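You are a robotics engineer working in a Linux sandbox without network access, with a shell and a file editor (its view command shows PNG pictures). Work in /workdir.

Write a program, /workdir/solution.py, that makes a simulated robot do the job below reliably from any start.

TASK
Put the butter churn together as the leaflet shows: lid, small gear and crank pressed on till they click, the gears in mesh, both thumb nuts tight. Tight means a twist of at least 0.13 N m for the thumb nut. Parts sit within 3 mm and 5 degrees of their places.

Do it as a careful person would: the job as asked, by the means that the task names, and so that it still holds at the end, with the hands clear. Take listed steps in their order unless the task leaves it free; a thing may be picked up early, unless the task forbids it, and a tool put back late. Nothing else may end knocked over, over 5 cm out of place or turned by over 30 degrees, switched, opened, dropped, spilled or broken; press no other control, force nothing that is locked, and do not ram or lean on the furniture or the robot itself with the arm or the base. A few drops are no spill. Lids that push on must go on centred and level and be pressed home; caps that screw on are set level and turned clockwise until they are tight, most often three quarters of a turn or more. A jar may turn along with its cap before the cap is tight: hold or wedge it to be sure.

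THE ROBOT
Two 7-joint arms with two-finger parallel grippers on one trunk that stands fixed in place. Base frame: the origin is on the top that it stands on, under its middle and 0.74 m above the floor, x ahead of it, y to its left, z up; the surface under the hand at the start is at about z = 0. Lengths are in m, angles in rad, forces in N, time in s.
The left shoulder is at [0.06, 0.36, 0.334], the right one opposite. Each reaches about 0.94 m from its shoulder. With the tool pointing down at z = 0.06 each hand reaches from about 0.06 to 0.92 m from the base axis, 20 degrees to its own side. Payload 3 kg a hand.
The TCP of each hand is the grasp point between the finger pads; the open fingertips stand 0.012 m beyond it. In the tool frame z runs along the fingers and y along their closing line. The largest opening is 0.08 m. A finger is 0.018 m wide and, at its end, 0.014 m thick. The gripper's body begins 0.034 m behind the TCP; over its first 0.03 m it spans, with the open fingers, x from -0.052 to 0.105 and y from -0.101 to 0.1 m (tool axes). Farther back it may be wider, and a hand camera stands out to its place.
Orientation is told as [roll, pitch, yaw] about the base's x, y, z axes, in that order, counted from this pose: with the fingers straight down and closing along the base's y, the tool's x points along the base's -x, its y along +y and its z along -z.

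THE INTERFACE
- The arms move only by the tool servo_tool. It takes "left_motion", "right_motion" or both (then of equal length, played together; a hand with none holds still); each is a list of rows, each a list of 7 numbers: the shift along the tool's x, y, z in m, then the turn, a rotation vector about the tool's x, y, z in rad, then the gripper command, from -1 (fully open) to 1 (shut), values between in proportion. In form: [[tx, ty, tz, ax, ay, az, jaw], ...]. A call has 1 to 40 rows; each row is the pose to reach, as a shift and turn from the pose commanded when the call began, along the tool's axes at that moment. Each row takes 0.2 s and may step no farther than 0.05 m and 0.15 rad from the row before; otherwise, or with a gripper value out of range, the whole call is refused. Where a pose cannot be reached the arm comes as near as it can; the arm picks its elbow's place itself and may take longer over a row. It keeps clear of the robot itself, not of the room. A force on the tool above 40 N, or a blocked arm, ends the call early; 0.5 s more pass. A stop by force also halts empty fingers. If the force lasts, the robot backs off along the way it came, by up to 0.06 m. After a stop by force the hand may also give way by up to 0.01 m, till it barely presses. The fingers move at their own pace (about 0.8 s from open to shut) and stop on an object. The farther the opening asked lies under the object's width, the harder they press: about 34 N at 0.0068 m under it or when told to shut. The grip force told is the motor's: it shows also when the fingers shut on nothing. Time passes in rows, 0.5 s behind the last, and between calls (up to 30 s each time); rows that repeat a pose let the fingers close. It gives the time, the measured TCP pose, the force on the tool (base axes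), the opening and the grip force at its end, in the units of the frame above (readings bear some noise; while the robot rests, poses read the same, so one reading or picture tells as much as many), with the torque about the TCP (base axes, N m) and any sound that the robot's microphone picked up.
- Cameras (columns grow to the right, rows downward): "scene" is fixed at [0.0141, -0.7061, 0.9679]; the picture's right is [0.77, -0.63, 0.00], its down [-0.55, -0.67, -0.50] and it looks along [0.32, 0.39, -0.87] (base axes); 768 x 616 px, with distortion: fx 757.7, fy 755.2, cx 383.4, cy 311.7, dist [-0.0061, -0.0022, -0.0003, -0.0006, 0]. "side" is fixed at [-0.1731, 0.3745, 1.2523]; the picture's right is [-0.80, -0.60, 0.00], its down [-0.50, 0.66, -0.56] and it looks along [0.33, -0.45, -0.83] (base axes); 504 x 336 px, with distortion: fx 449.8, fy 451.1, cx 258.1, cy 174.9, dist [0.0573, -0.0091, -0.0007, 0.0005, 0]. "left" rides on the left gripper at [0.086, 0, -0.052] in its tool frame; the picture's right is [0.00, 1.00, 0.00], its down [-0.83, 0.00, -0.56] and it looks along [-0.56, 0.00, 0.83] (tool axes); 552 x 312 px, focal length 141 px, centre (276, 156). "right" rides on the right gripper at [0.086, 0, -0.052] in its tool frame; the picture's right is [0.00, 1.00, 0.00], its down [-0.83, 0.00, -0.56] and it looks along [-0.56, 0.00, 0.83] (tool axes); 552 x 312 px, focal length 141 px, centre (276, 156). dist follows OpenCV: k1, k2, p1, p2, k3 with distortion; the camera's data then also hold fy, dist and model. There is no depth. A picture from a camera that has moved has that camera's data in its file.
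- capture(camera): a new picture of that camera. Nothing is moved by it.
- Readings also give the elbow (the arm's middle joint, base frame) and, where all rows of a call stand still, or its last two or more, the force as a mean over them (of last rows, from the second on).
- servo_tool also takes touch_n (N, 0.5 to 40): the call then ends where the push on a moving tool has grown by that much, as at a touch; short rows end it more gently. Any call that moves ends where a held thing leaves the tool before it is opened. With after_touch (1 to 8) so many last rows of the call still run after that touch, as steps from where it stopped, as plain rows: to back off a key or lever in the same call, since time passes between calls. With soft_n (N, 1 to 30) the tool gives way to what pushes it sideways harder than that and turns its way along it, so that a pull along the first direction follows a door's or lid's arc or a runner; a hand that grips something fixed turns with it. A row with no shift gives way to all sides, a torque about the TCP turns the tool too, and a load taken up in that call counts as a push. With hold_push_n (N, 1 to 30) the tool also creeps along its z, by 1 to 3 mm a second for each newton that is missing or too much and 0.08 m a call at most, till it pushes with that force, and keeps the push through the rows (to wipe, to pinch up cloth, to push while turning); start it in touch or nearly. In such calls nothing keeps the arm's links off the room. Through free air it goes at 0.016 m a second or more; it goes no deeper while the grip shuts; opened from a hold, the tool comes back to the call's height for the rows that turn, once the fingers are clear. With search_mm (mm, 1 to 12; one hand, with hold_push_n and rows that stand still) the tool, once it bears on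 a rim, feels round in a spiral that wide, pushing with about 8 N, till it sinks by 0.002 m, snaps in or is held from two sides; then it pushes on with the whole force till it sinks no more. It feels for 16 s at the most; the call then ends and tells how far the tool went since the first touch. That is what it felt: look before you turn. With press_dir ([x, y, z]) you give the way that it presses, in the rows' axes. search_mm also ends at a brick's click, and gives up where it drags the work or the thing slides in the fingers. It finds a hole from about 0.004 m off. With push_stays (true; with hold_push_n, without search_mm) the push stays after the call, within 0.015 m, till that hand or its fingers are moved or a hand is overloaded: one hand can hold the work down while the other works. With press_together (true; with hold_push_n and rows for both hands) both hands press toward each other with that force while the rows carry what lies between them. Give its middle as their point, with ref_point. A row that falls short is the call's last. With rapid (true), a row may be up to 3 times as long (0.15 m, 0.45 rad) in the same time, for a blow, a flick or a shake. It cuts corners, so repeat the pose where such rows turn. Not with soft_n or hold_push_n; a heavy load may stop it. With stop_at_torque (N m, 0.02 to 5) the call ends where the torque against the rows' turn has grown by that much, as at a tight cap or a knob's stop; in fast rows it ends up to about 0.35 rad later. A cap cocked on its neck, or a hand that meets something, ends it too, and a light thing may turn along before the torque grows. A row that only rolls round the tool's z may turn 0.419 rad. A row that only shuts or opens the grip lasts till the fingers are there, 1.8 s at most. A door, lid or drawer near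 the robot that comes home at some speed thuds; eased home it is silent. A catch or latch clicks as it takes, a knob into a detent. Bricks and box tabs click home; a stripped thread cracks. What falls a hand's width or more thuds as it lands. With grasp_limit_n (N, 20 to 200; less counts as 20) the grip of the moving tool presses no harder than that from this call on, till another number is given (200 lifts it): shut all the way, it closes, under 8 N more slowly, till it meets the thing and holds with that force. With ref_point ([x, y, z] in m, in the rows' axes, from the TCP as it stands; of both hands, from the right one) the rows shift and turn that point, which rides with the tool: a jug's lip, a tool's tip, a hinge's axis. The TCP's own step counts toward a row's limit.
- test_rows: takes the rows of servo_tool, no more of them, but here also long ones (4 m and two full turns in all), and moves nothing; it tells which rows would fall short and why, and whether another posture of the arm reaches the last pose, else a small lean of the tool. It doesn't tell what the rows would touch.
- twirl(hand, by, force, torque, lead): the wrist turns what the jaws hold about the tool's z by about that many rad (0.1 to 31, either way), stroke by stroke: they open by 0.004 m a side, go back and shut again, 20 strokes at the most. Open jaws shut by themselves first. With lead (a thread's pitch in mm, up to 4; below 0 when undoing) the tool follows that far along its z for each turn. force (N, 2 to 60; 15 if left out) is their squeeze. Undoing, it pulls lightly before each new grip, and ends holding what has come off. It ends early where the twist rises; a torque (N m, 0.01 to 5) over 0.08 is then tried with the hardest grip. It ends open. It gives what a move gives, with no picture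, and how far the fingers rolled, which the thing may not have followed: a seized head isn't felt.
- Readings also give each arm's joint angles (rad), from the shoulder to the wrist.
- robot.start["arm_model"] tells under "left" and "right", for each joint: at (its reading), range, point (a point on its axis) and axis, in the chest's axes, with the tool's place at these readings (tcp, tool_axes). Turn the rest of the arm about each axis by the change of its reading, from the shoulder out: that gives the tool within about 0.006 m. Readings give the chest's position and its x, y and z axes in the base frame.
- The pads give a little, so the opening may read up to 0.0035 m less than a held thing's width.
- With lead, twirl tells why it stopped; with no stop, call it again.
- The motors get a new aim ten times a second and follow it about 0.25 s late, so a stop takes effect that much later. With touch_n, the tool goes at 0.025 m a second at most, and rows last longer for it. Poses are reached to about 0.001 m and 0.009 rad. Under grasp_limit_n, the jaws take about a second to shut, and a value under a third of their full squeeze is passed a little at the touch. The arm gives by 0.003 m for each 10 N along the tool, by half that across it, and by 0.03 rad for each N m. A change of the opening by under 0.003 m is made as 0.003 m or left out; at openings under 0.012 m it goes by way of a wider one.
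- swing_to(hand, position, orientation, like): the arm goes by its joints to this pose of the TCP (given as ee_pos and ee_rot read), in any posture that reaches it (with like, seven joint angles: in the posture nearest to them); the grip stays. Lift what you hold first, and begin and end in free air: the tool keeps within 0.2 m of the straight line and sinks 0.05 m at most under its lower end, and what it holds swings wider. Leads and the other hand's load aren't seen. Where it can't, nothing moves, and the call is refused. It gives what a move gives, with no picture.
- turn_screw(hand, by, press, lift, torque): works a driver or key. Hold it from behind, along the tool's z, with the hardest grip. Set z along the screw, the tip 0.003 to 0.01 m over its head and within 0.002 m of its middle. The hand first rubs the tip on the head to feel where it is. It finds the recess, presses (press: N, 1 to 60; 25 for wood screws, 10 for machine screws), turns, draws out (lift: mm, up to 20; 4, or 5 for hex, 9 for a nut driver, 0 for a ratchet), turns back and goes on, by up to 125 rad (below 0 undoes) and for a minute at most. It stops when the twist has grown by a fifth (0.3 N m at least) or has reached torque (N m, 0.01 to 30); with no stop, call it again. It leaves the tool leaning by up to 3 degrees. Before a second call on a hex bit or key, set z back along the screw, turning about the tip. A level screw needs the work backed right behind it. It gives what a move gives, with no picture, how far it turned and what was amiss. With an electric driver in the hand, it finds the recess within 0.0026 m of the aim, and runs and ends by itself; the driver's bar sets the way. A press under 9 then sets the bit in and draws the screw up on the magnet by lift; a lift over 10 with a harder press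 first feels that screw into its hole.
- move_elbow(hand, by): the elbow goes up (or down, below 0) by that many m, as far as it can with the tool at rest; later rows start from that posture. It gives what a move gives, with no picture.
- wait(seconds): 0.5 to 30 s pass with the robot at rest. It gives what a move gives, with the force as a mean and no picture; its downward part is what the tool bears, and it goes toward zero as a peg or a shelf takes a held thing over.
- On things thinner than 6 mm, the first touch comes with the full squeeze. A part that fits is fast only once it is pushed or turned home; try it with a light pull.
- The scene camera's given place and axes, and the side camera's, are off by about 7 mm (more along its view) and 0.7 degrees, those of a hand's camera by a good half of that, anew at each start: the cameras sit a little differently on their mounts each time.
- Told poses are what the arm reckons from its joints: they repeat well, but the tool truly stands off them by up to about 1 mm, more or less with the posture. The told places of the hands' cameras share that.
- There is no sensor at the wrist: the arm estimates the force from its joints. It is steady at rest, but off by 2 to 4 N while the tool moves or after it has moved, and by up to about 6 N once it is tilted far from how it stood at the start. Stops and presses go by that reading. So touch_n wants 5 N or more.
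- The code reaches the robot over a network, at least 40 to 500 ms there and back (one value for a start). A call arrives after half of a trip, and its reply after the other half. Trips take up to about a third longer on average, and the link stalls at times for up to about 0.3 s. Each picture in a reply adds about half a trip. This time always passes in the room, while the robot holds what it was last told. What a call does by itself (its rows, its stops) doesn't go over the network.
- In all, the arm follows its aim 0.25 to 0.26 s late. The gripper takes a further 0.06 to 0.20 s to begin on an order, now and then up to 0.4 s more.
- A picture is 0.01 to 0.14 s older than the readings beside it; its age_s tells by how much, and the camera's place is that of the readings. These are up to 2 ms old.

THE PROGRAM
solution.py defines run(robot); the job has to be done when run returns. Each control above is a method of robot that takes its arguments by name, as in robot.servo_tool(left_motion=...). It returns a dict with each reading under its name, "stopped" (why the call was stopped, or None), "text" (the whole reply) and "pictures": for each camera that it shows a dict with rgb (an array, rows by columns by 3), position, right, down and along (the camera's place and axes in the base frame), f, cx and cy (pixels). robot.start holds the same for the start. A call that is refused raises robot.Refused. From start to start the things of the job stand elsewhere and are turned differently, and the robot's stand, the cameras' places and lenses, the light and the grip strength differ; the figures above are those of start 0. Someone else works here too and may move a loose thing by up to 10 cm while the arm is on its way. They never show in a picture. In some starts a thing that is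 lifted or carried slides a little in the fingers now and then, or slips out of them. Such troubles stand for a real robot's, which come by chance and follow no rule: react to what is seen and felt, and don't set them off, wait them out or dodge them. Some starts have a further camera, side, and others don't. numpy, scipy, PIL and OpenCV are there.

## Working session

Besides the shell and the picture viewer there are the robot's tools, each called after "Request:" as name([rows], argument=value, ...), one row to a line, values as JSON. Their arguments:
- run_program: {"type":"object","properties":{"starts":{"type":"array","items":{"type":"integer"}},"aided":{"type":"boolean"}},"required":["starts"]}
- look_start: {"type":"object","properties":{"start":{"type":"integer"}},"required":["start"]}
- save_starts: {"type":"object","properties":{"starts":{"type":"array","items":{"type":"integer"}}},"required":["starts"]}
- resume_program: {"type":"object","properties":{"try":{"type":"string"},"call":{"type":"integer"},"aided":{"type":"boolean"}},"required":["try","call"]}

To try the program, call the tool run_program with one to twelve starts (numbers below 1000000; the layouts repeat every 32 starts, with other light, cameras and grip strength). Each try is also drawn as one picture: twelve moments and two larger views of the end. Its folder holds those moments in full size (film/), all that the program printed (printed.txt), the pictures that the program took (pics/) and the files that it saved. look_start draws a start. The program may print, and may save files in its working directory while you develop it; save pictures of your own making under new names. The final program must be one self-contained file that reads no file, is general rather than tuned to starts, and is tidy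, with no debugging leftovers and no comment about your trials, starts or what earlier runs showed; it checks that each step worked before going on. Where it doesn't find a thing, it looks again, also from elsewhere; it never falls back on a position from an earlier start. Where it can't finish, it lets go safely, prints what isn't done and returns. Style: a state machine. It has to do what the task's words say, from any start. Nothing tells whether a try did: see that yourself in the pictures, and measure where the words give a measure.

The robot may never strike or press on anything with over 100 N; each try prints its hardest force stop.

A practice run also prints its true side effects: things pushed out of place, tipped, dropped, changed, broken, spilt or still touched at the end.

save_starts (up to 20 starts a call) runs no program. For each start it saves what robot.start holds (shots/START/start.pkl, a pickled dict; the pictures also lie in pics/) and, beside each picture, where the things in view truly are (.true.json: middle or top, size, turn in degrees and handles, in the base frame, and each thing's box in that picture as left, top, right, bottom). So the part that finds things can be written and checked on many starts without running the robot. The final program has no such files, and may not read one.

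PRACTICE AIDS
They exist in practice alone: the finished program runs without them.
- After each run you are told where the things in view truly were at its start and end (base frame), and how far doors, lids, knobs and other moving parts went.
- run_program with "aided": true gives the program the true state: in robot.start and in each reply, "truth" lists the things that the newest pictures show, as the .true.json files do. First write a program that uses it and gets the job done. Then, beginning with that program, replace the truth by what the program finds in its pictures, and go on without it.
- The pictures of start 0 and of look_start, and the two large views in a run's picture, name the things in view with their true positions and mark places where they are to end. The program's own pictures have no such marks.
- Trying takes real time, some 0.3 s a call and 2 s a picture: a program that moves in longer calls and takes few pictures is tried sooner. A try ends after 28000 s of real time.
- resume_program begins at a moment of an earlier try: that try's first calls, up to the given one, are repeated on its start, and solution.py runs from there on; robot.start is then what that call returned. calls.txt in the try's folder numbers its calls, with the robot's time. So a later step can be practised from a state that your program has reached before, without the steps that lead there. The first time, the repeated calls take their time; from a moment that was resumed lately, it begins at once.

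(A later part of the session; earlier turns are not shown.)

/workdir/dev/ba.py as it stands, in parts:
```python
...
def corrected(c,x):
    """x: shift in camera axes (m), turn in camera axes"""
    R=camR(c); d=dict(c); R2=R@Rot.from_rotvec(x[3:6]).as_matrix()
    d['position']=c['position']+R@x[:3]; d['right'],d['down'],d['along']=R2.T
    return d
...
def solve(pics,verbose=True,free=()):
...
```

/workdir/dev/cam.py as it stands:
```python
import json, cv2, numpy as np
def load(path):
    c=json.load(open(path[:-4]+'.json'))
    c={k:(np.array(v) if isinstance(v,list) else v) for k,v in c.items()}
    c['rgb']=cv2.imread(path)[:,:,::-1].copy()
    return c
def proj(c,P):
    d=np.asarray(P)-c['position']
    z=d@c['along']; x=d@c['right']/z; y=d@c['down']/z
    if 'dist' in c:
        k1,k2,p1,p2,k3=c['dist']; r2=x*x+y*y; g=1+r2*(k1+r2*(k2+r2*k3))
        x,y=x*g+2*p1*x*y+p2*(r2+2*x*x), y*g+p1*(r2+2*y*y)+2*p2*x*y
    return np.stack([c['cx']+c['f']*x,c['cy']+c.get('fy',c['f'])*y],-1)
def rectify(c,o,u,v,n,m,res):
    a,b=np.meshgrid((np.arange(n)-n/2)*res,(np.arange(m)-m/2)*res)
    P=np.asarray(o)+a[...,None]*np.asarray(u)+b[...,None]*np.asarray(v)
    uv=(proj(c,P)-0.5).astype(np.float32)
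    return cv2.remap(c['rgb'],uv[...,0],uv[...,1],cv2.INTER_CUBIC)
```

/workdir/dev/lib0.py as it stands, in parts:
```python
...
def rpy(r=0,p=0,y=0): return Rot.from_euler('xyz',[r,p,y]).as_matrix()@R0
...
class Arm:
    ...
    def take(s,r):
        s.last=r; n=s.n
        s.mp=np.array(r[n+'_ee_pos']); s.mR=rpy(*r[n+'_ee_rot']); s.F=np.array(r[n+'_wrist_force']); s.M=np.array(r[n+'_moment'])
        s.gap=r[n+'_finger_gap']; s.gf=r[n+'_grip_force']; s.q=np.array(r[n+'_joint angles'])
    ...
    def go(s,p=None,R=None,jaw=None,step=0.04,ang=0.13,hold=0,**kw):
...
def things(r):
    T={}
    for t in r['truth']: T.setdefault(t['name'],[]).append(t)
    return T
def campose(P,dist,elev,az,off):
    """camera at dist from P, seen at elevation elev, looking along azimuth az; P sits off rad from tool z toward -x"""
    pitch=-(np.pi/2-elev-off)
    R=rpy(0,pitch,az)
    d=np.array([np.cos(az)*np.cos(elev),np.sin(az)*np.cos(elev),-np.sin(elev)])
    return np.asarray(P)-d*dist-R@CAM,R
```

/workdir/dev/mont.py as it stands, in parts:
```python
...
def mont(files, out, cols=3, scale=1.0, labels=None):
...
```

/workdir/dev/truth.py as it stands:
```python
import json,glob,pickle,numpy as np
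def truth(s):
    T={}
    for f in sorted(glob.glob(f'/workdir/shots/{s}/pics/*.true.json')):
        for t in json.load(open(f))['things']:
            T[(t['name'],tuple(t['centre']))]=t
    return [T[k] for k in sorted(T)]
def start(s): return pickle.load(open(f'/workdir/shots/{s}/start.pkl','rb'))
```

```bash
cd /workdir; cat > dev/fing2.py <<'E'
import sys; sys.path.insert(0,'/workdir/dev')
import numpy as np, cv2, pickle
from scipy.spatial.transform import Rotation as Rot
from scipy.optimize import least_squares
from scipy.sparse import lil_matrix
from truth import start
CAM=np.array([0.086,0,-0.052])
al=np.array([-0.086,0,0.127]); al/=np.linalg.norm(al)
CR=np.array([[0,1,0],np.cross(al,[0,1,0]),al]).T
def pr(x,P):
    R=CR@Rot.from_rotvec(x[3:]).as_matrix(); d=(P-CAM-x[:3])@R
    return d[:,:2]/d[:,2:]*141.3+[276,156]
names='w zt z1 p wf o1 o2 z2 w3 o3 z3 w4 o4 k bz bx zt2'.split()
g0=np.array([8.8,11.5,-4.8,9,8.8,15.3,16.5,-5.2,10.3,25,-22,10.4,25.3,15.5,-34,18,11.5])
def segs(g):
    w,zt,z1,p,wf,o1,o2,z2,w3,o3,z3,w4,o4,k,bz,bx,zt2=g
    # start, end, polarity (+1: brighter on the left of travel for the +y finger), count
    return [((w,1,zt),(w,p,zt),5),((w,p,zt),(w,p,z1),8),((w,p,z1),(-w,p,z1),6),((-w,p,z1),(-w,1,z1),5),
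            ((wf,o1,zt2),(wf,o1,z1),8),((wf,o2,z2),(w3,o3,z3),14),((w3,o3,z3),(w4,o4,-31),8),((-wf,p,z1),(-w3,k,-20),8)]
def points(g,gap):
    P=[];T=[];ID=[]
    for i,(a,b,n) in enumerate(segs(g)):
        a=np.array(a)*1e-3;b=np.array(b)*1e-3
        for sg in (1,-1):
            t=np.linspace(0.17,0.83,n)[:,None]; Q=a+(b-a)*t; Q[:,1]=sg*(Q[:,1]+gap/2); d=(b-a)*[1,sg,1]*sg
            P.append(Q);T.append(np.tile(d/np.linalg.norm(d),(n,1)));ID+= [i]*n
    n=30; Q=np.c_[np.full(n,g[15]*1e-3),np.linspace(-0.085,0.085,n),np.full(n,g[14]*1e-3)]
    P.append(Q);T.append(np.tile([0,1.,0],(n,1)));ID+=[8]*n
    return np.vstack(P),np.vstack(T),np.array(ID)
def normals(x,P,T):
    uv=pr(x,P); t=pr(x,P+T*1e-4)-uv; t/=np.linalg.norm(t,axis=1)[:,None]
    return uv,np.c_[-t[:,1],t[:,0]]
POL=np.array([-1,-1,-1,-1,1,1,1,-1,1])
def find(gray,uv,n,pol,reach):
    s=np.arange(-reach-1,reach+1.01,0.25)
    t=np.c_[n[:,1],-n[:,0]]
    prof=0
    for k in (-0.7,0,0.7):
        Q=(uv[:,None]+s[None,:,None]*n[:,None]+k*t[:,None]-0.5).astype(np.float32)
        prof=prof+cv2.remap(gray,Q[...,0],Q[...,1],cv2.INTER_CUBIC)/3
    d=(prof[:,6:]-prof[:,:-6])*pol[:,None]; s=s[3:-3]
    i=np.clip(d[:,1:-1].argmax(1)+1,1,len(s)-2); r=np.arange(len(i))
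    a,b,c=d[r,i-1],d[r,i],d[r,i+1]
    off=s[i]+0.25*np.clip((a-c)/(2*np.minimum(a-2*b+c,-1e-6)),-1,1)
    return off,b
def coarse(gray,g,gap):
    P,T,ID=points(g,gap); m=ID<4
    gx=cv2.Sobel(cv2.GaussianBlur(gray,(0,0),0.8),cv2.CV_32F,1,0); gy=cv2.Sobel(cv2.GaussianBlur(gray,(0,0),0.8),cv2.CV_32F,0,1)
    best=(-1e9,None)
    du,dv=np.meshgrid(np.arange(-16,17),np.arange(-16,17))
    for d in np.arange(-0.012,0.0121,0.001):
        x=np.r_[np.array([-0.83,0,0.56])*d,0,0,0]; uv,n=normals(x,P[m],T[m])
        U=np.round(uv[:,0,None,None]-0.5+du).astype(int);V=np.round(uv[:,1,None,None]-0.5+dv).astype(int)
        v=(gx[V,U]*n[:,0,None,None]+gy[V,U]*n[:,1,None,None])*POL[ID[m]][:,None,None]
        sc=np.tanh(v/100).sum(0); j=np.unravel_index(sc.argmax(),sc.shape)
        if sc[j]>best[0]: best=(sc[j],x,uv+[du[j],dv[j]])
    _,x,tg=best
    return np.r_[least_squares(lambda t:(pr(np.r_[t,0,0,0],P[m])-tg).ravel(),x[:3],x_scale=1e-3).x,0,0,0]
def observe(gray,x,g,gap,reach):
    P,T,ID=points(g,gap); uv,n=normals(x,P,T); off,st=find(gray,uv,n,POL[ID],reach)
    return uv+n*off[:,None],n,np.clip((st-4)/20,0,1)
def fitcam(obs,x,g):
    f=lambda x:np.concatenate([(((pr(x,points(g,gap)[0])-q)*n).sum(1)*w) for gap,(q,n,w) in obs]+[x/np.r_[[0.004]*3,[0.007]*3]*0.15])
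    return least_squares(f,x,x_scale=[1e-3]*3+[1e-2]*3,loss='cauchy',f_scale=0.3).x
if __name__=='__main__':
    groups=[]
    G=lambda c:cv2.cvtColor(c['rgb'],cv2.COLOR_RGB2GRAY).astype(np.float32)
    for run in ('runs/006_start0','runs/006_start32'):
        log=pickle.load(open(run+'/log.pkl','rb'))
        for n in ('right','left'): groups.append([(G(l[2]),l[5]) for l in log if l[0]=='fing' and l[1]==n and l[5]>0.01])
    for s in range(1,32):
        st=start(s)
        for n in ('right','left'): groups.append([(G(st['pictures'][n]),0.08)])
    g=g0.copy()
    P,T,ID=points(g,0.08); x=np.r_[CR@np.array([2.9,0.18,-2.84])*1e-3,np.radians([-0.253,0.145,-0.019])]
    uv,n=normals(x,P,T); gr=groups[0][0][0]
    smp=lambda q:gr[q[:,1].astype(int),q[:,0].astype(int)]
    for i in range(9): POL[i]=np.sign(np.mean((smp(uv+2.5*n)-smp(uv-2.5*n))[ID==i]))
    print(POL, uv[ID==8][:2])
    X=[coarse(gr[0][0],g,gr[0][1]) for gr in groups]
    for it,reach in enumerate((4,3,2,2)):
        O=[[(gap,observe(im,x,g,gap,reach)) for im,gap in gr] for gr,x in zip(groups,X)]
        X=[fitcam(o,x,g) for o,x in zip(O,X)]
        def f(v):
            g=v[:len(g0)]; out=[]
            PP={}
            for k,o in enumerate(O):
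                x=v[len(g0)+6*k:][:6]
                for gap,(q,n,w) in o:
                    if gap not in PP: PP[gap]=points(g,gap)[0]
                    out.append(((pr(x,PP[gap])-q)*n).sum(1)*w*(2 if len(o)>1 else 1))
                out.append(x/np.r_[[0.004]*3,[0.007]*3]*0.15)
            out.append((g-g0)*0.05); return np.concatenate(out)
        v=np.r_[g,np.concatenate(X)]; n=len(f(v)); S=lil_matrix((n,len(v))); S[:,:len(g0)]=1; r=0
        for k,o in enumerate(O):
            m=len(o)*len(ID)+6; S[r:r+m,len(g0)+6*k:len(g0)+6*k+6]=1; r+=m
        from scipy.optimize._numdiff import approx_derivative
        for j in range(5):
            r=f(v); w=1/np.sqrt(1+(r/0.3)**2); J=approx_derivative(f,v,abs_step=1e-6,method='2-point',sparsity=S).multiply(w[:,None]).tocsr()
            v=v-np.linalg.solve((J.T@J).toarray(),J.T@(r*w))
        g=v[:len(g0)]; X=list(v[len(g0):].reshape(-1,6))
        print(dict(zip(names,g.round(2).tolist())),np.median(abs(f(v))))
    X=np.array(X); print('mean',X[:,:3].mean(0)*1e3,np.degrees(X[:,3:].mean(0)),'sd',X[:,:3].std(0)*1e3,np.degrees(X[:,3:].std(0)))
    for x in X[:4]: print((CR.T@x[:3]*1e3).round(2),np.degrees(x[3:]).round(3))
    R=np.array([(((pr(x,points(g,gap)[0])-q)*n).sum(1)*np.where(w>0.5,1,np.nan)) for o,x in zip(O,X) for gap,(q,n,w) in o])
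    for i in range(9): print(i,np.nanmedian(R[:,ID==i],0).round(2),np.nanmedian(abs(R[:,ID==i])).round(2))
    pickle.dump((g,X),open('dev/fing.pkl','wb'))
E
time python3 dev/fing2.py
```

```text
[-1 -1 -1 -1  1  1  1 -1  1] [[ 53.22627109 271.75927451]
 [ 68.11186274 271.73336004]]
{'w': 9.56, 'zt': 10.57, 'z1': -3.53, 'p': 9.15, 'wf': 9.81, 'o1': 14.33, 'o2': 15.39, 'z2': -4.3, 'w3': 10.74, 'o3': 25.64, 'z3': -21.25, 'w4': 11.5, 'o4': 25.03, 'k': 16.65, 'bz': -32.79, 'bx': 13.82, 'zt2': -9.55} 0.15459965956139823
{'w': 9.54, 'zt': 12.4, 'z1': -1.57, 'p': 9.05, 'wf': 10.5, 'o1': 14.25, 'o2': 24.32, 'z2': -17.46, 'w3': 10.48, 'o3': 25.61, 'z3': -19.26, 'w4': 11.23, 'o4': 24.93, 'k': 17.6, 'bz': -30.83, 'bx': 13.24, 'zt2': -56.4} 0.12410131363390414
{'w': 9.55, 'zt': 9.63, 'z1': -4.32, 'p': 9.01, 'wf': 10.51, 'o1': 14.84, 'o2': 47.38, 'z2': -52.97, 'w3': 10.72, 'o3': 25.46, 'z3': -22.07, 'w4': 10.92, 'o4': 25.17, 'k': 16.63, 'bz': -33.52, 'bx': 13.24, 'zt2': -29.03} 0.10685243967922484
{'w': 9.52, 'zt': 8.88, 'z1': -5.03, 'p': 9.0, 'wf': 10.78, 'o1': 14.69, 'o2': 31.15, 'z2': -30.67, 'w3': 10.43, 'o3': 25.5, 'z3': -22.62, 'w4': 10.68, 'o4': 25.25, 'k': 16.15, 'bz': -34.31, 'bx': 13.12, 'zt2': -0.33} 0.09542530568562202
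mean [ 0.23349217  0.36574667 -1.64747822] [ 0.40227243  0.05514125 -0.03533208] sd [3.35050183 2.70267326 4.25515089] [0.80646435 0.31384293 0.33018136]
[ 3.51  1.37 -3.56] [ 0.116  0.117 -0.119]
[ 0.99 -1.33  2.74] [-0.209  0.141  0.576]
[-3.98  1.58  0.96] [-0.355  0.148 -0.132]
[0.61 4.82 3.51] [ 0.482 -0.121  0.007]
0 [-0.07 -0.05  0.01  0.03  0.04 -0.09 -0.04  0.02  0.08 -0.01] 0.15
1 [-0.04 -0.05 -0.    0.02  0.01  0.01  0.02  0.06 -0.05 -0.02 -0.01 -0.
  0.02  0.04  0.07  0.06] 0.1
2 [ 0.01  0.02  0.   -0.01 -0.06 -0.07  0.03  0.03  0.02 -0.   -0.09 -0.09] 0.15
3 [ 0.06  0.06  0.04 -0.   -0.09  0.06  0.01 -0.03 -0.05 -0.07] 0.13
4 [  nan -1.96 -2.07 -0.03  2.01   nan -1.88 -1.05 -0.89 -0.03 -1.95  0.12
  2.16  3.87 -2.29 -1.38] 1.91
5 [-0.31 -1.55 -1.73  0.41  0.1   1.64  0.19  2.1   0.07 -1.45 -0.09 -0.16
  0.18  0.09 -0.68 -0.83  0.   -0.42 -0.27 -0.85  1.53  2.57 -1.14 -1.49
  0.16  1.17  0.71 -0.01] 1.44
6 [-0.01  0.01 -0.04 -0.04 -0.02  0.02  0.02 -0.01 -0.01  0.02  0.02  0.04
  0.04  0.01  0.01  0.01] 0.12
7 [-0.03 -0.06  0.03  0.01  0.08  0.06  0.08  0.12 -0.56 -0.04 -0.55 -0.38
 -0.17 -0.49 -0.38 -1.42] 0.22
8 [ 0.04  0.08  0.04  0.04 -0.05 -0.04 -0.09  0.    0.1  -0.03 -0.08  0.
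 -0.02 -0.02 -0.01  0.06  0.01  0.    0.02  0.01 -0.01  0.03  0.01 -0.07
 -0.06 -0.06 -0.06  0.04  0.05  0.07] 0.14/workdir/dev/fing2.py:106: RuntimeWarning: All-NaN slice encountered
  for i in range(9): print(i,np.nanmedian(R[:,ID==i],0).round(2),np.nanmedian(abs(R[:,ID==i])).round(2))

real	0m18.055s
user	0m17.728s
sys	0m0.308s
```

```bash
cd /workdir; python3 - <<'E'
import re
s=open('dev/fing2.py').read()
s=s.replace("out.append((g-g0)*0.05)","out.append((g-g0)*W)")
s=s.replace("def segs(g):","W=np.full(len(g0),0.05); W[[names.index(n) for n in ('zt','zt2','z2')]]=30\ndef segs(g):")
s=s.replace("((wf,o1,zt2),(wf,o1,z1),8)","((wf,o1,zt2),(wf,o1,-4),8)").replace("g0=np.array([8.8,11.5,-4.8,9,8.8,15.3,16.5,-5.2,10.3,25,-22,10.4,25.3,15.5,-34,18,11.5])","g0=np.array([8.8,11.8,-3,9,8.8,14.3,15.5,-4,10.3,25.5,-21,10.4,25.3,16.5,-33,14,11.5])").replace("(w4,o4,-31)","(w4,o4,-30)")
open('dev/fing2.py','w').write(s)
E
time python3 dev/fing2.py
```

```text
[-1 -1 -1 -1  1  1  1 -1  1] [[ 64.85888262 272.26777324]
 [ 78.9630654  272.24308603]]
{'w': 9.56, 'zt': 11.8, 'z1': -2.27, 'p': 9.12, 'wf': 9.86, 'o1': 14.21, 'o2': 15.79, 'z2': -4.0, 'w3': 10.96, 'o3': 25.4, 'z3': -20.23, 'w4': 11.19, 'o4': 25.1, 'k': 17.42, 'bz': -33.51, 'bx': 19.36, 'zt2': 11.5} 0.17444922665673349
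{'w': 9.6, 'zt': 11.8, 'z1': -2.21, 'p': 9.14, 'wf': 9.87, 'o1': 14.25, 'o2': 15.85, 'z2': -4.0, 'w3': 11.09, 'o3': 25.32, 'z3': -20.18, 'w4': 11.15, 'o4': 25.17, 'k': 17.42, 'bz': -33.54, 'bx': 19.96, 'zt2': 11.5} 0.15077871806057438
{'w': 9.6, 'zt': 11.8, 'z1': -2.2, 'p': 9.14, 'wf': 9.83, 'o1': 14.28, 'o2': 15.89, 'z2': -4.0, 'w3': 11.13, 'o3': 25.28, 'z3': -20.17, 'w4': 11.11, 'o4': 25.2, 'k': 17.34, 'bz': -33.51, 'bx': 19.9, 'zt2': 11.5} 0.1341419926138202
{'w': 9.6, 'zt': 11.8, 'z1': -2.19, 'p': 9.14, 'wf': 9.81, 'o1': 14.29, 'o2': 15.91, 'z2': -4.0, 'w3': 11.14, 'o3': 25.28, 'z3': -20.18, 'w4': 11.1, 'o4': 25.2, 'k': 17.29, 'bz': -33.53, 'bx': 19.98, 'zt2': 11.5} 0.13728671611766452
mean [0.83368509 0.36210614 1.69909974] [-0.00183466  0.08407077 -0.04462672] sd [3.3417576  3.25570364 3.93504072] [0.55604557 0.85492865 0.45696053]
[ 3.64 -0.53 -1.4 ] [-0.027  0.053 -0.071]
[ 0.49 -3.28  4.78] [-0.284  0.451  0.561]
[-3.86  0.18  2.55] [-0.081  0.098 -0.093]
[-1.27  1.86  6.57] [-0.324  1.041 -0.128]
0 [-0.06 -0.04 -0.    0.04  0.05 -0.05 -0.03 -0.    0.06  0.03] 0.2
1 [-0.05 -0.02 -0.01  0.01  0.03  0.05  0.06  0.06 -0.07 -0.06 -0.03 -0.02
  0.03  0.04  0.08  0.04] 0.13
2 [-0.02  0.02  0.01 -0.02 -0.02 -0.03  0.05 -0.01 -0.01 -0.02 -0.07 -0.09] 0.18
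3 [ 0.07  0.06  0.04 -0.03 -0.08  0.01 -0.03 -0.08 -0.09 -0.12] 0.13
4 [ 0.01  0.01 -0.    0.02 -0.01  0.   -0.01  0.01 -0.15 -0.09 -0.07 -0.07
 -0.05  0.02 -0.01  0.03] 0.14
5 [-0.01  0.01  0.   -0.01 -0.02 -0.   -0.01 -0.02  0.01 -0.02 -0.04 -0.03
 -0.03 -0.01 -0.02  0.02 -0.01  0.03  0.02 -0.03  0.01  0.04  0.05  0.07
  0.06  0.12  0.07  0.09] 0.09
6 [-0.02 -0.01  0.   -0.01 -0.01  0.03  0.03 -0.02 -0.01  0.03  0.    0.05
  0.04  0.02  0.06 -0.05] 0.12
7 [-0.48 -0.31 -0.09  0.09  0.33  0.54  0.75 -0.27 -1.   -0.45 -0.62 -0.34
  0.26  0.15 -0.62 -0.52] 0.5
8 [-0.04 -0.01 -0.02 -0.   -0.01 -0.03 -0.03  0.06  0.03 -0.01 -0.04 -0.06
  0.02  0.    0.    0.06  0.02  0.    0.04  0.03 -0.    0.18  0.09 -0.
 -0.01  0.04  0.1   0.05  0.05 -0.02] 0.19
real	0m17.465s
user	0m17.411s
sys	0m0.188s
```

```bash
cd /workdir; cat > dev/meas.py <<'E'
import sys; sys.path.insert(0,'/workdir/dev')
from cam import *; from mont import mont
from ba import corrected
import pickle
X={'right':np.r_[np.array([3.4,0.0,-2.8])*1e-3,np.radians([-0.253,0.145,-0.019])],'left':np.r_[np.array([0.2,-1.7,3.3])*1e-3,np.radians([-0.39,0.362,0.575])]}
log=pickle.load(open('/workdir/runs/004_start0/log.pkl','rb'))
def view(i,o,u,v,half,px=620,tick=5):
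    c=corrected(log[i][2],X[log[i][1]]); res=2*half/px
    im=rectify(c,o,u,v,px,px,res)[:,:,::-1].copy()
    ov=im.copy()
    for k in range(-200,201,tick):
        p=int(round(px/2+k*1e-3/res))
        cv2.line(ov,(p,0),(p,px),(0,255,255) if k else (0,0,255)); cv2.line(ov,(0,p),(px,p),(0,255,255) if k else (0,0,255))
    im=cv2.addWeighted(im,0.75,ov,0.25,0)
    for k in range(-200,201,tick*2):
        p=int(round(px/2+k*1e-3/res)); cv2.putText(im,str(k),(p-8,px-5),0,0.38,(0,255,255)); cv2.putText(im,str(-k),(2,p+4),0,0.38,(0,255,255))
    return im
def top(i,o,yaw,half,**k):
    y=np.radians(yaw); return view(i,o,[np.cos(y),np.sin(y),0],[np.sin(y),-np.cos(y),0],half,**k)
def side(i,o,half,**k):
    a=log[i][2]['right']*-1; return view(i,o,a,[0,0,-1],half,**k)
if __name__=='__main__':
    ims=[top(0,[0.272,0.155,0.016],104,0.018),top(3,[0.193,0.073,0.008],67,0.03),top(6,[0.367,0.088,0.032],0,0.012),
     top(12,[0.479,-0.311,0.013],-101,0.068,tick=10),top(15,[0.539,-0.596,0.013],0,0.018),top(17,[0.324,-0.418,0.009],-81,0.06),
     side(5,[0.193,0.073,0.03],0.04),side(10,[0.492,-0.096,0.08],0.09,tick=10),side(2,[0.272,0.155,0.0],0.025)]
    mont(ims,'dev/a.png',3,1)
E
python3 dev/meas.py
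```

```text
(no output)
```

View /workdir/dev/a.png

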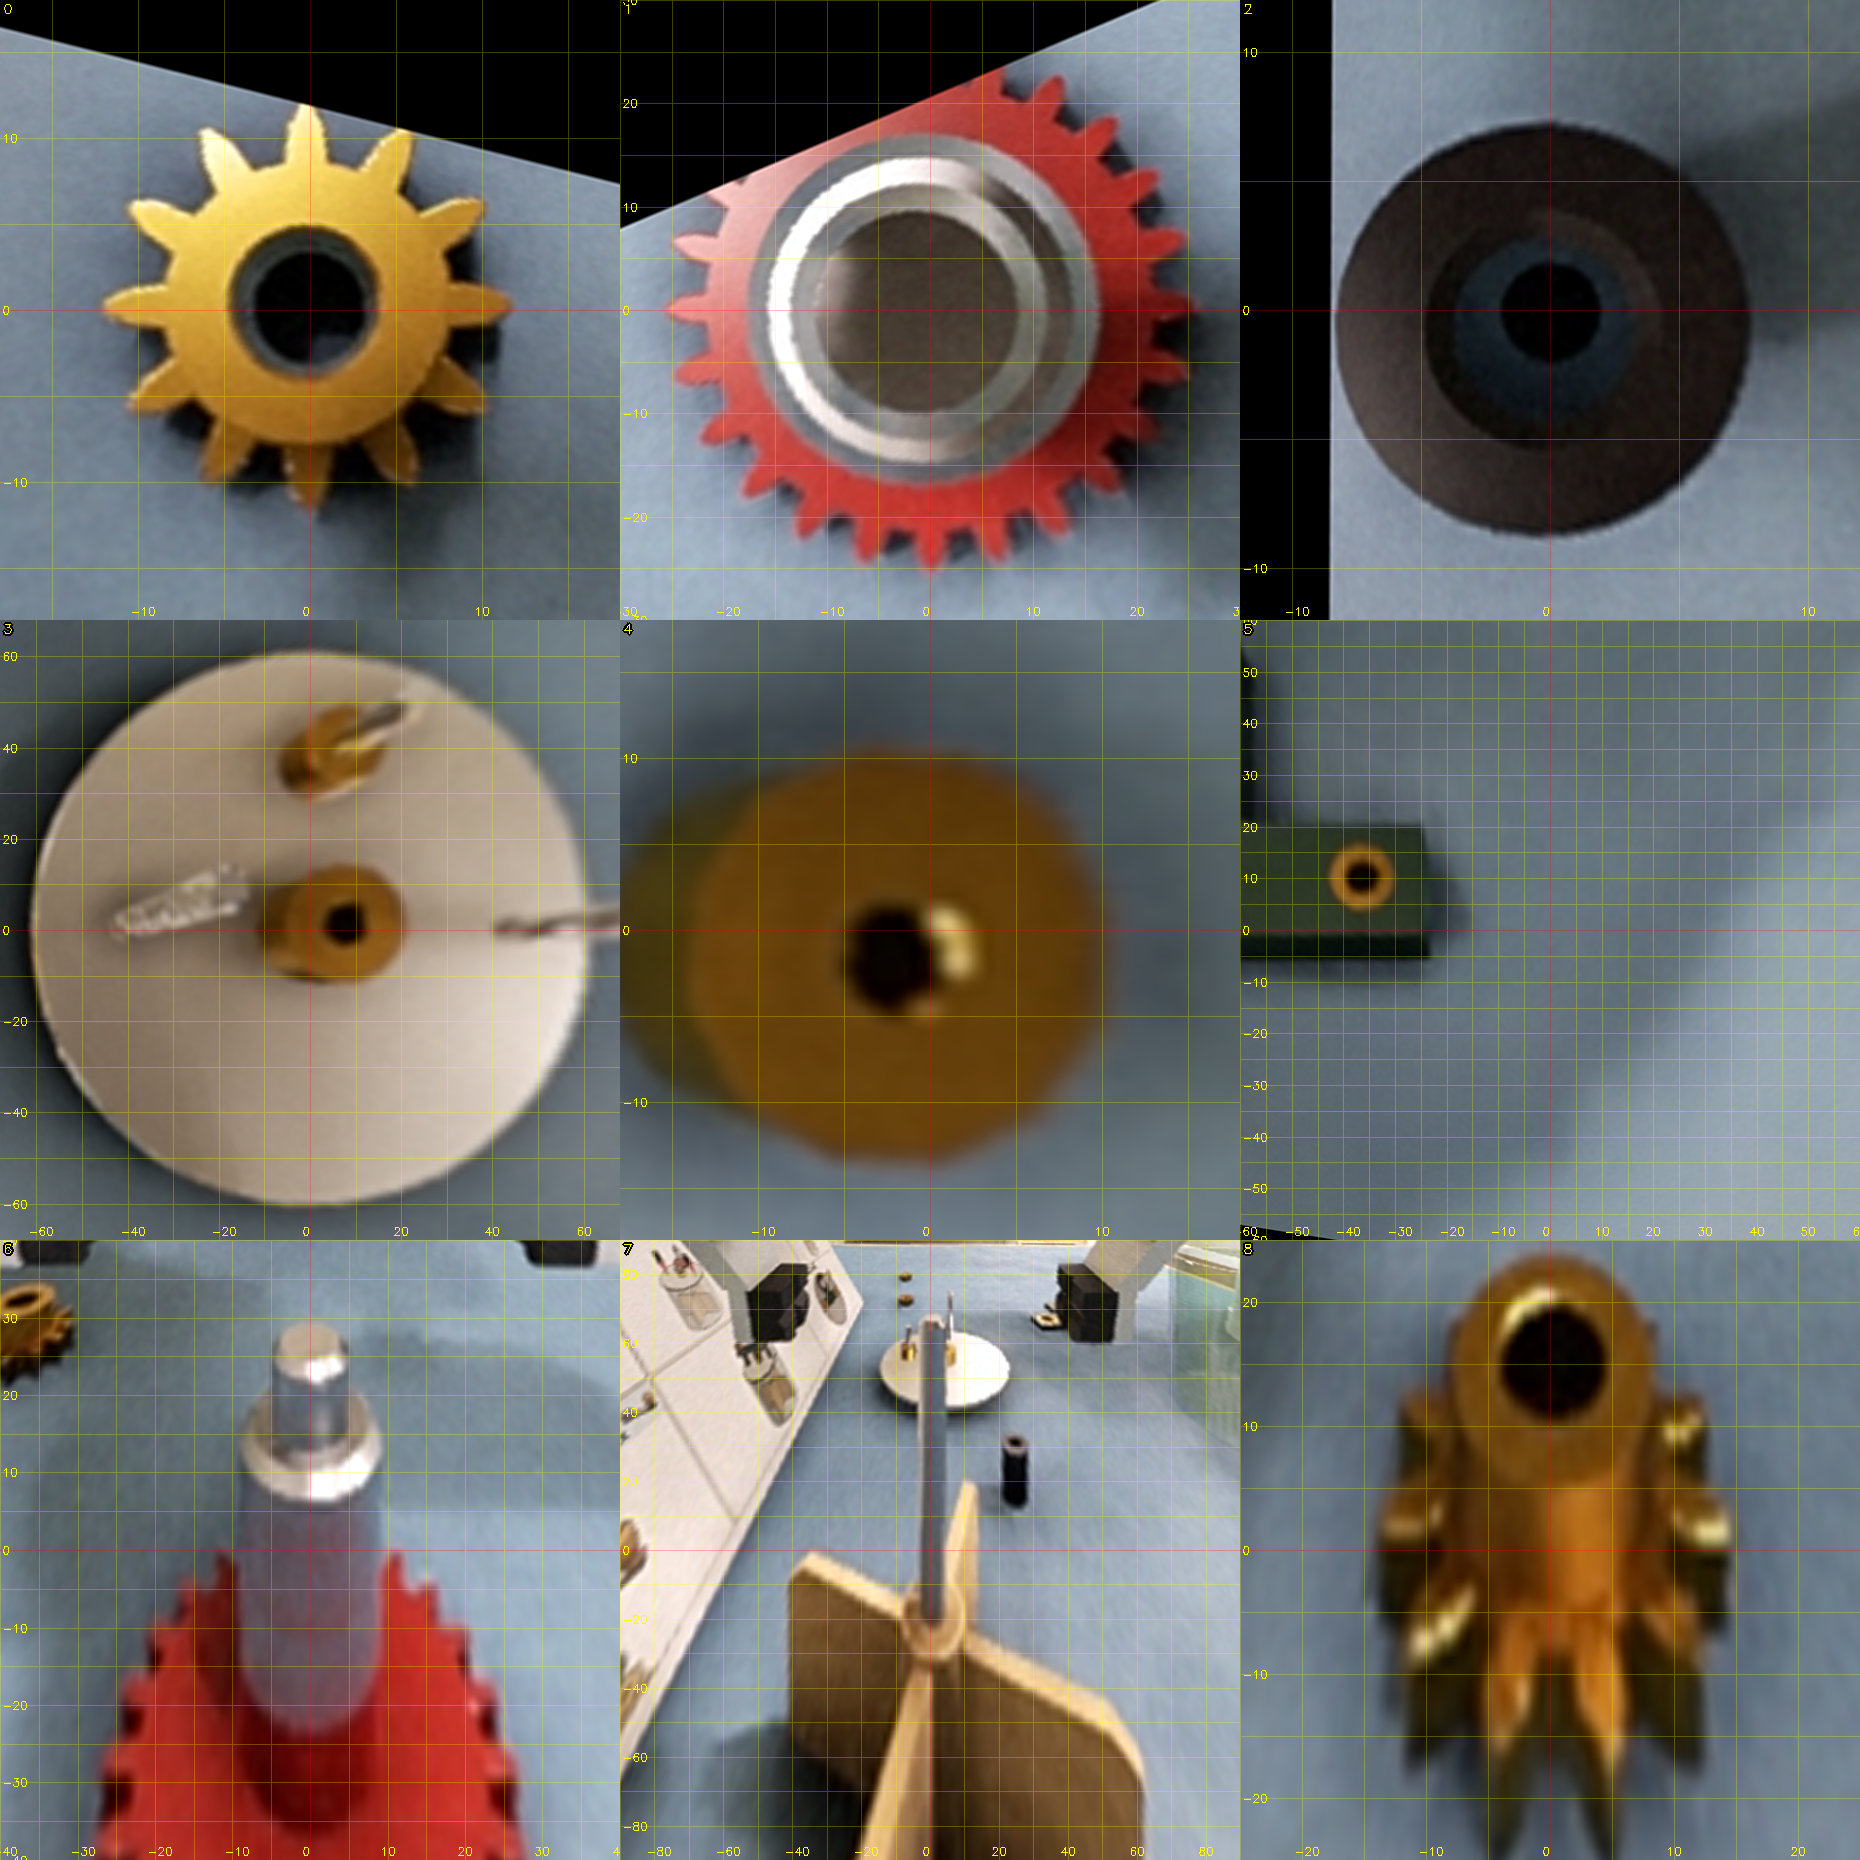

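```bash
cd /workdir; cat > dev/ex4.py <<'E'
def run(robot):
    st=robot.start; T=things(st)
    L=Arm(robot,'left',st); Rr=Arm(robot,'right',st)
    log=[]
    def cap(A,name):
        r=robot.capture(camera=A.n); log.append((name,A.n,r['pictures'][A.n],L.mp,L.mR,A.gap,A.q)); return r
    Rr.go([0.42,-0.5,0.15],rpy(0,0.2,0))
    for j in (-1,-0.5,0,0.5,-1):
        Rr.go(jaw=j,hold=3); cap(Rr,'fing')
    Rr.go([0.42,-0.4,0.35],rpy())
    def show(name,i,z,yaw,depth,jaw=-0.2,off=(0,0),far=0):
        L.go([L.p[0],L.p[1],0.3])
        t=T[name][i]; c=np.array(t['centre']); y=np.radians(t['yaw'])
        c[:2]+=np.array([[np.cos(y),-np.sin(y)],[np.sin(y),np.cos(y)]])@off
        R=rpy(0,0,yaw)
        L.go([c[0],c[1],0.3],R,jaw=jaw); L.go([c[0],c[1],z+0.04],hold=1); cap(L,name+' pre')
        L.go([c[0],c[1],z],step=0.01,hold=1); L.show(name)
        L.go(jaw=1,hold=4); L.show('grip')
        L.go([c[0],c[1],0.3],step=0.02); r=robot.wait(seconds=1); L.take(r); L.show('lift'); cap(L,name+' held')
        L.go([0.38,-0.05,0.3],rpy(0,0,-np.pi/2))
        L.go([0.38,-0.1,0.27],rpy(0,-np.pi/2,-np.pi/2),hold=2); L.show('level')
        P=L.p+L.R[:,2]*depth
        for d,e,o in ((0.075+far,90,0),(0.12+far,40,10),(0.13+far,10,20)):
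            p,Rv=campose(P,d,np.radians(e),np.radians(-90 if e==90 else 90),np.radians(o))
            if e==90:
                p,Rv=campose(P,d,np.pi/2,0,0); p=p; 
            Rr.go([0.4,-0.35,0.42],Rv); Rr.go([p[0],p[1],p[2]+0.06]); Rr.go(p,hold=2); Rr.show('look'); cap(Rr,name)
            Rr.go([p[0],p[1]-0.05,p[2]+0.08])
        Rr.go([0.42,-0.4,0.4],rpy())
        L.go([0.38,-0.05,0.3],rpy(0,0,-np.pi/2))
        L.go([c[0],c[1],0.3],R); L.go([c[0],c[1],z+0.03]); L.go([c[0],c[1],z+0.0005],step=0.01); L.go(jaw=jaw,hold=3); L.go([c[0],c[1],0.3])
        pickle.dump(log,open('log.pkl','wb'))
    show('large gear',0,0.045,0,0.02,far=0.02)
    show('small gear',0,0.0205,0,0.012)
    ly=np.radians(T['butter churn lid'][0]['yaw'])
    show('butter churn lid',0,0.058,ly-np.pi/2-np.pi*0.0,0.045,off=(0.043,0),far=0.07) if 0 else None
    show('butter churn lid',0,0.056,(ly+np.pi/2+np.pi/2)%np.pi-np.pi/2,0.045,off=(0.043,0),far=0.07,jaw=0.3)
    show('maple paddle',0,0.138,0,0.10,far=0.07)
E
cat dev/lib0.py dev/ex4.py > solution.py
```

```text
(no output)
```

Request:
run_program(starts=[28], aided=true)

```text
start 28: the program ran to its end; ended at 253 s after 144 calls; force stops 0; side effects: none; picture: runs/007_start28/film.png
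truly, at the start (base frame, m): butter churn jar middle [0.237, -0.006, 0.063], turned -173.0 degrees; maple paddle middle [0.312, 0.494, 0.074], turned 115.0 degrees; large gear middle [0.494, 0.283, 0.029], turned 149.0 degrees; gear bridge middle [0.21, -0.154, 0.005], turned -66.0 degrees; black sleeve middle [0.488, 0.05, 0.016], turned -161.0 degrees; black sleeve middle [0.102, 0.024, 0.016], turned -124.0 degrees; butter churn lid middle [0.406, -0.167, 0.034], turned -61.0 degrees; small gear middle [0.379, 0.205, 0.008], turned 114.0 degrees; thumb nut middle [0.298, -0.294, 0.007], turned 51.0 degrees; thumb nut middle [0.23, -0.285, 0.007], turned 145.0 degrees; butter churn crank middle [0.376, 0.013, 0.012], turned 56.0 degrees; butter churn leaflet middle [0.643, -0.007, 0.133], turned -89.0 degrees
truly, at the end (base frame, m): butter churn jar middle [0.237, -0.006, 0.063], turned -173.0 degrees; maple paddle middle [0.31, 0.494, 0.074], turned 116.0 degrees; large gear middle [0.494, 0.283, 0.029], turned 149.0 degrees; gear bridge middle [0.21, -0.154, 0.005], turned -66.0 degrees; black sleeve middle [0.488, 0.05, 0.016], turned -161.0 degrees; black sleeve middle [0.102, 0.024, 0.016], turned -124.0 degrees; butter churn lid middle [0.404, -0.17, 0.034], turned -58.0 degrees; small gear middle [0.379, 0.205, 0.008], turned 109.0 degrees; thumb nut middle [0.298, -0.294, 0.007], turned 51.0 degrees; thumb nut middle [0.23, -0.285, 0.007], turned 145.0 degrees; butter churn crank middle [0.376, 0.013, 0.012], turned 56.0 degrees
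[0.    0.002 0.506] F=[ 0.1 -0.7 -4.3] M=[-0.04  0.05  0.03] gap=0.0058 gf=44.2 q=[ 0.447  0.497  0.672  1.581 -0.325  1.178  1.691] stop=None
level t=156.4 left p=[ 0.3795 -0.0998  0.2703] err=[-0.5  0.2  0.3] rpy=[-2.047 -1.569  0.475] F=[ 0.9 -2.4 -1.2] M=[0.08 0.16 0.4 ] gap=0.0058 gf=43.6 q=[ 0.105  0.131  0.625  2.499  2.194  1.175 -2.759] stop=None
look t=160.8 right p=[ 0.4661 -0.1451  0.3628] err=[ 0.1 -0.1 -0.2] rpy=[-0.002 -0.003  0.   ] F=[-0.7  1.7  3.1] M=[-0.01 -0.26  0.07] gap=0.0796 gf=0.1 q=[-0.204 -0.365  0.632  2.299  0.23   1.148  0.3  ] stop=None
look t=168.8 right p=[ 0.3801 -0.1921  0.4072] err=[ 0.1 -0.9 -0.4] rpy=[ 0.004 -0.7    1.567] F=[-1.   0.4  1.9] M=[-0.21 -0.12  0.12] gap=0.0796 gf=0.1 q=[ 0.291 -0.749 -0.093  2.665  0.686  1.152 -1.614] stop=None
look t=174.4 right p=[ 0.38   -0.2547  0.3526] err=[ 0.  -0.8 -0.6] rpy=[ 0.007 -1.047  1.566] F=[0.5 0.4 1.4] M=[-0.21  0.03  0.19] gap=0.0796 gf=0.0 q=[ 0.309 -0.693 -0.447  2.793  0.838  1.203 -2.011] stop=None
maple paddle t=202.9 left p=[0.3118 0.494  0.1381] err=[-0.2  0.   0.1] rpy=[0.002 0.    0.   ] F=[-0.3  0.7 -0.1] M=[-0.09  0.05  0.19] gap=0.0475 gf=0.0 q=[ 0.199 -0.52  -0.942  3.032 -0.808  0.59   0.04 ] stop=None
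grip t=204.9 left p=[0.3117 0.494  0.1381] err=[-0.3  0.   0.1] rpy=[0. 0. 0.] F=[-0.5  0.9  0.1] M=[-0.09  0.04  0.19] gap=0.0079 gf=43.6 q=[ 0.199 -0.52  -0.942  3.032 -0.808  0.59   0.04 ] stop=None
lift t=209.1 left p=[0.3117 0.4934 0.3   ] err=[-0.3 -0.6  0. ] rpy=[0.002 0.    0.   ] F=[ 0.4 -0.2 -2.4] M=[ 0.01 -0.13 -0.02] gap=0.0079 gf=43.9 q=[ 0.147 -1.011 -0.606  2.854 -0.532  1.253 -0.024] stop=None
level t=216.6 left p=[ 0.3804 -0.1003  0.2704] err=[ 0.4 -0.3  0.4] rpy=[-1.287 -1.571 -0.283] F=[-0.4 -3.1  1.3] M=[0.19 0.13 0.61] gap=0.0079 gf=43.9 q=[ 1.37   0.127 -0.644  2.513  2.257  1.281 -2.693] stop=None
look t=220.8 right p=[ 0.4655 -0.1999  0.3632] err=[-0.5  0.1  0.2] rpy=[0.004 0.    0.   ] F=[-0.3  0.4  1.3] M=[-0.01 -0.06  0.11] gap=0.0796 gf=0.0 q=[-0.34  -0.461  0.641  2.363  0.295  1.171  0.131] stop=None
look t=229.7 right p=[ 0.3802 -0.2466  0.4074] err=[ 0.2 -0.4 -0.2] rpy=[ 0.004 -0.701  1.568] F=[-1.   1.1  1.7] M=[-0.26 -0.12  0.02] gap=0.0796 gf=0.1 q=[ 0.124 -0.761 -0.115  2.653  0.653  1.283 -1.733] stop=None
look t=234.9 right p=[ 0.3803 -0.3087  0.3526] err=[ 0.3  0.2 -0.6] rpy=[-0.007 -1.049  1.572] F=[-1.1  0.5  0.2] M=[-0.24 -0.12  0.17] gap=0.0796 gf=0.0 q=[ 0.126 -0.628 -0.452  2.735  0.777  1.356 -2.105] stop=None
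```

```bash
cd /workdir; grep -v look runs/007_start28/printed.txt | sed 's/rpy=.*F=/F=/; s/q=.*//' ; python3 - <<'E'
import sys; sys.path.insert(0,'dev')
from cam import *; from mont import mont
import pickle
log=pickle.load(open('runs/007_start28/log.pkl','rb'))[5:]
ims=[l[2]['rgb'][::-1,::-1,::-1][:,86:466].copy() for l in log]
mont(ims,'dev/a.png',5,1.0,[l[0] for l in log])
E
```

```text
large gear t=21.7 left p=[0.4939 0.2829 0.0448] err=[-0.1 -0.1 -0.2] F=[ 1.2  0.1 -0.1] M=[0.01 0.07 0.02] gap=0.0479 gf=0.1 
grip t=23.7 left p=[0.4938 0.283  0.0448] err=[-0.2  0.  -0.2] F=[ 1.2  0.2 -0.2] M=[-0.02  0.06  0.01] gap=0.0173 gf=43.8 
lift t=28.7 left p=[0.494  0.2831 0.3002] err=[0.  0.1 0.2] F=[-0.2  0.3 -1.2] M=[-0.03  0.    0.02] gap=0.0173 gf=43.7 
level t=35.9 left p=[ 0.3796 -0.1004  0.2702] err=[-0.4 -0.4  0.2] F=[ 0.6 -2.6  0.6] M=[0.15 0.08 0.44] gap=0.0173 gf=44.2 
small gear t=80.3 left p=[0.3789 0.205  0.0206] err=[-0.1  0.   0.1] F=[ 1.5 -0.7  0.2] M=[ 0.2   0.18 -0.03] gap=0.0482 gf=0.0 
grip t=82.4 left p=[0.3789 0.2051 0.0206] err=[-0.1  0.1  0.1] F=[ 1.4 -1.1  0. ] M=[ 0.24  0.19 -0.03] gap=0.0144 gf=44.1 
lift t=87.5 left p=[0.3784 0.205  0.2997] err=[-0.6  0.  -0.3] F=[ 1.4 -0.8 -1.3] M=[ 0.14  0.19 -0.04] gap=0.0144 gf=44.2 
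level t=95.0 left p=[ 0.3797 -0.0998  0.2703] err=[-0.3  0.2  0.3] F=[ 1.5 -2.3  1.1] M=[0.11 0.12 0.34] gap=0.0144 gf=44.2 
butter churn lid t=141.3 left p=[ 0.4263 -0.2048  0.0558] err=[-0.5 -0.2 -0.2] F=[-0.2  0.8 -1.2] M=[ 0.01 -0.03  0.13] gap=0.0274 gf=0.0 
grip t=143.4 left p=[ 0.4264 -0.2048  0.0557] err=[-0.4 -0.2 -0.3] F=[ 0.4  1.3 -1.5] M=[-0.04  0.05  0.1 ] gap=0.0058 gf=43.6 
lift t=148.4 left p=[ 0.4269 -0.2043  0.2997] err=[ 0.1  0.3 -0.3] F=[ 0.1 -0.7 -4.3] M=[-0.04  0.05  0.03] gap=0.0058 gf=44.2 
level t=156.4 left p=[ 0.3795 -0.0998  0.2703] err=[-0.5  0.2  0.3] F=[ 0.9 -2.4 -1.2] M=[0.08 0.16 0.4 ] gap=0.0058 gf=43.6 
maple paddle t=202.9 left p=[0.3118 0.494  0.1381] err=[-0.2  0.   0.1] F=[-0.3  0.7 -0.1] M=[-0.09  0.05  0.19] gap=0.0475 gf=0.0 
grip t=204.9 left p=[0.3117 0.494  0.1381] err=[-0.3  0.   0.1] F=[-0.5  0.9  0.1] M=[-0.09  0.04  0.19] gap=0.0079 gf=43.6 
lift t=209.1 left p=[0.3117 0.4934 0.3   ] err=[-0.3 -0.6  0. ] F=[ 0.4 -0.2 -2.4] M=[ 0.01 -0.13 -0.02] gap=0.0079 gf=43.9 
level t=216.6 left p=[ 0.3804 -0.1003  0.2704] err=[ 0.4 -0.3  0.4] F=[-0.4 -3.1  1.3] M=[0.19 0.13 0.61] gap=0.0079 gf=43.9 
```

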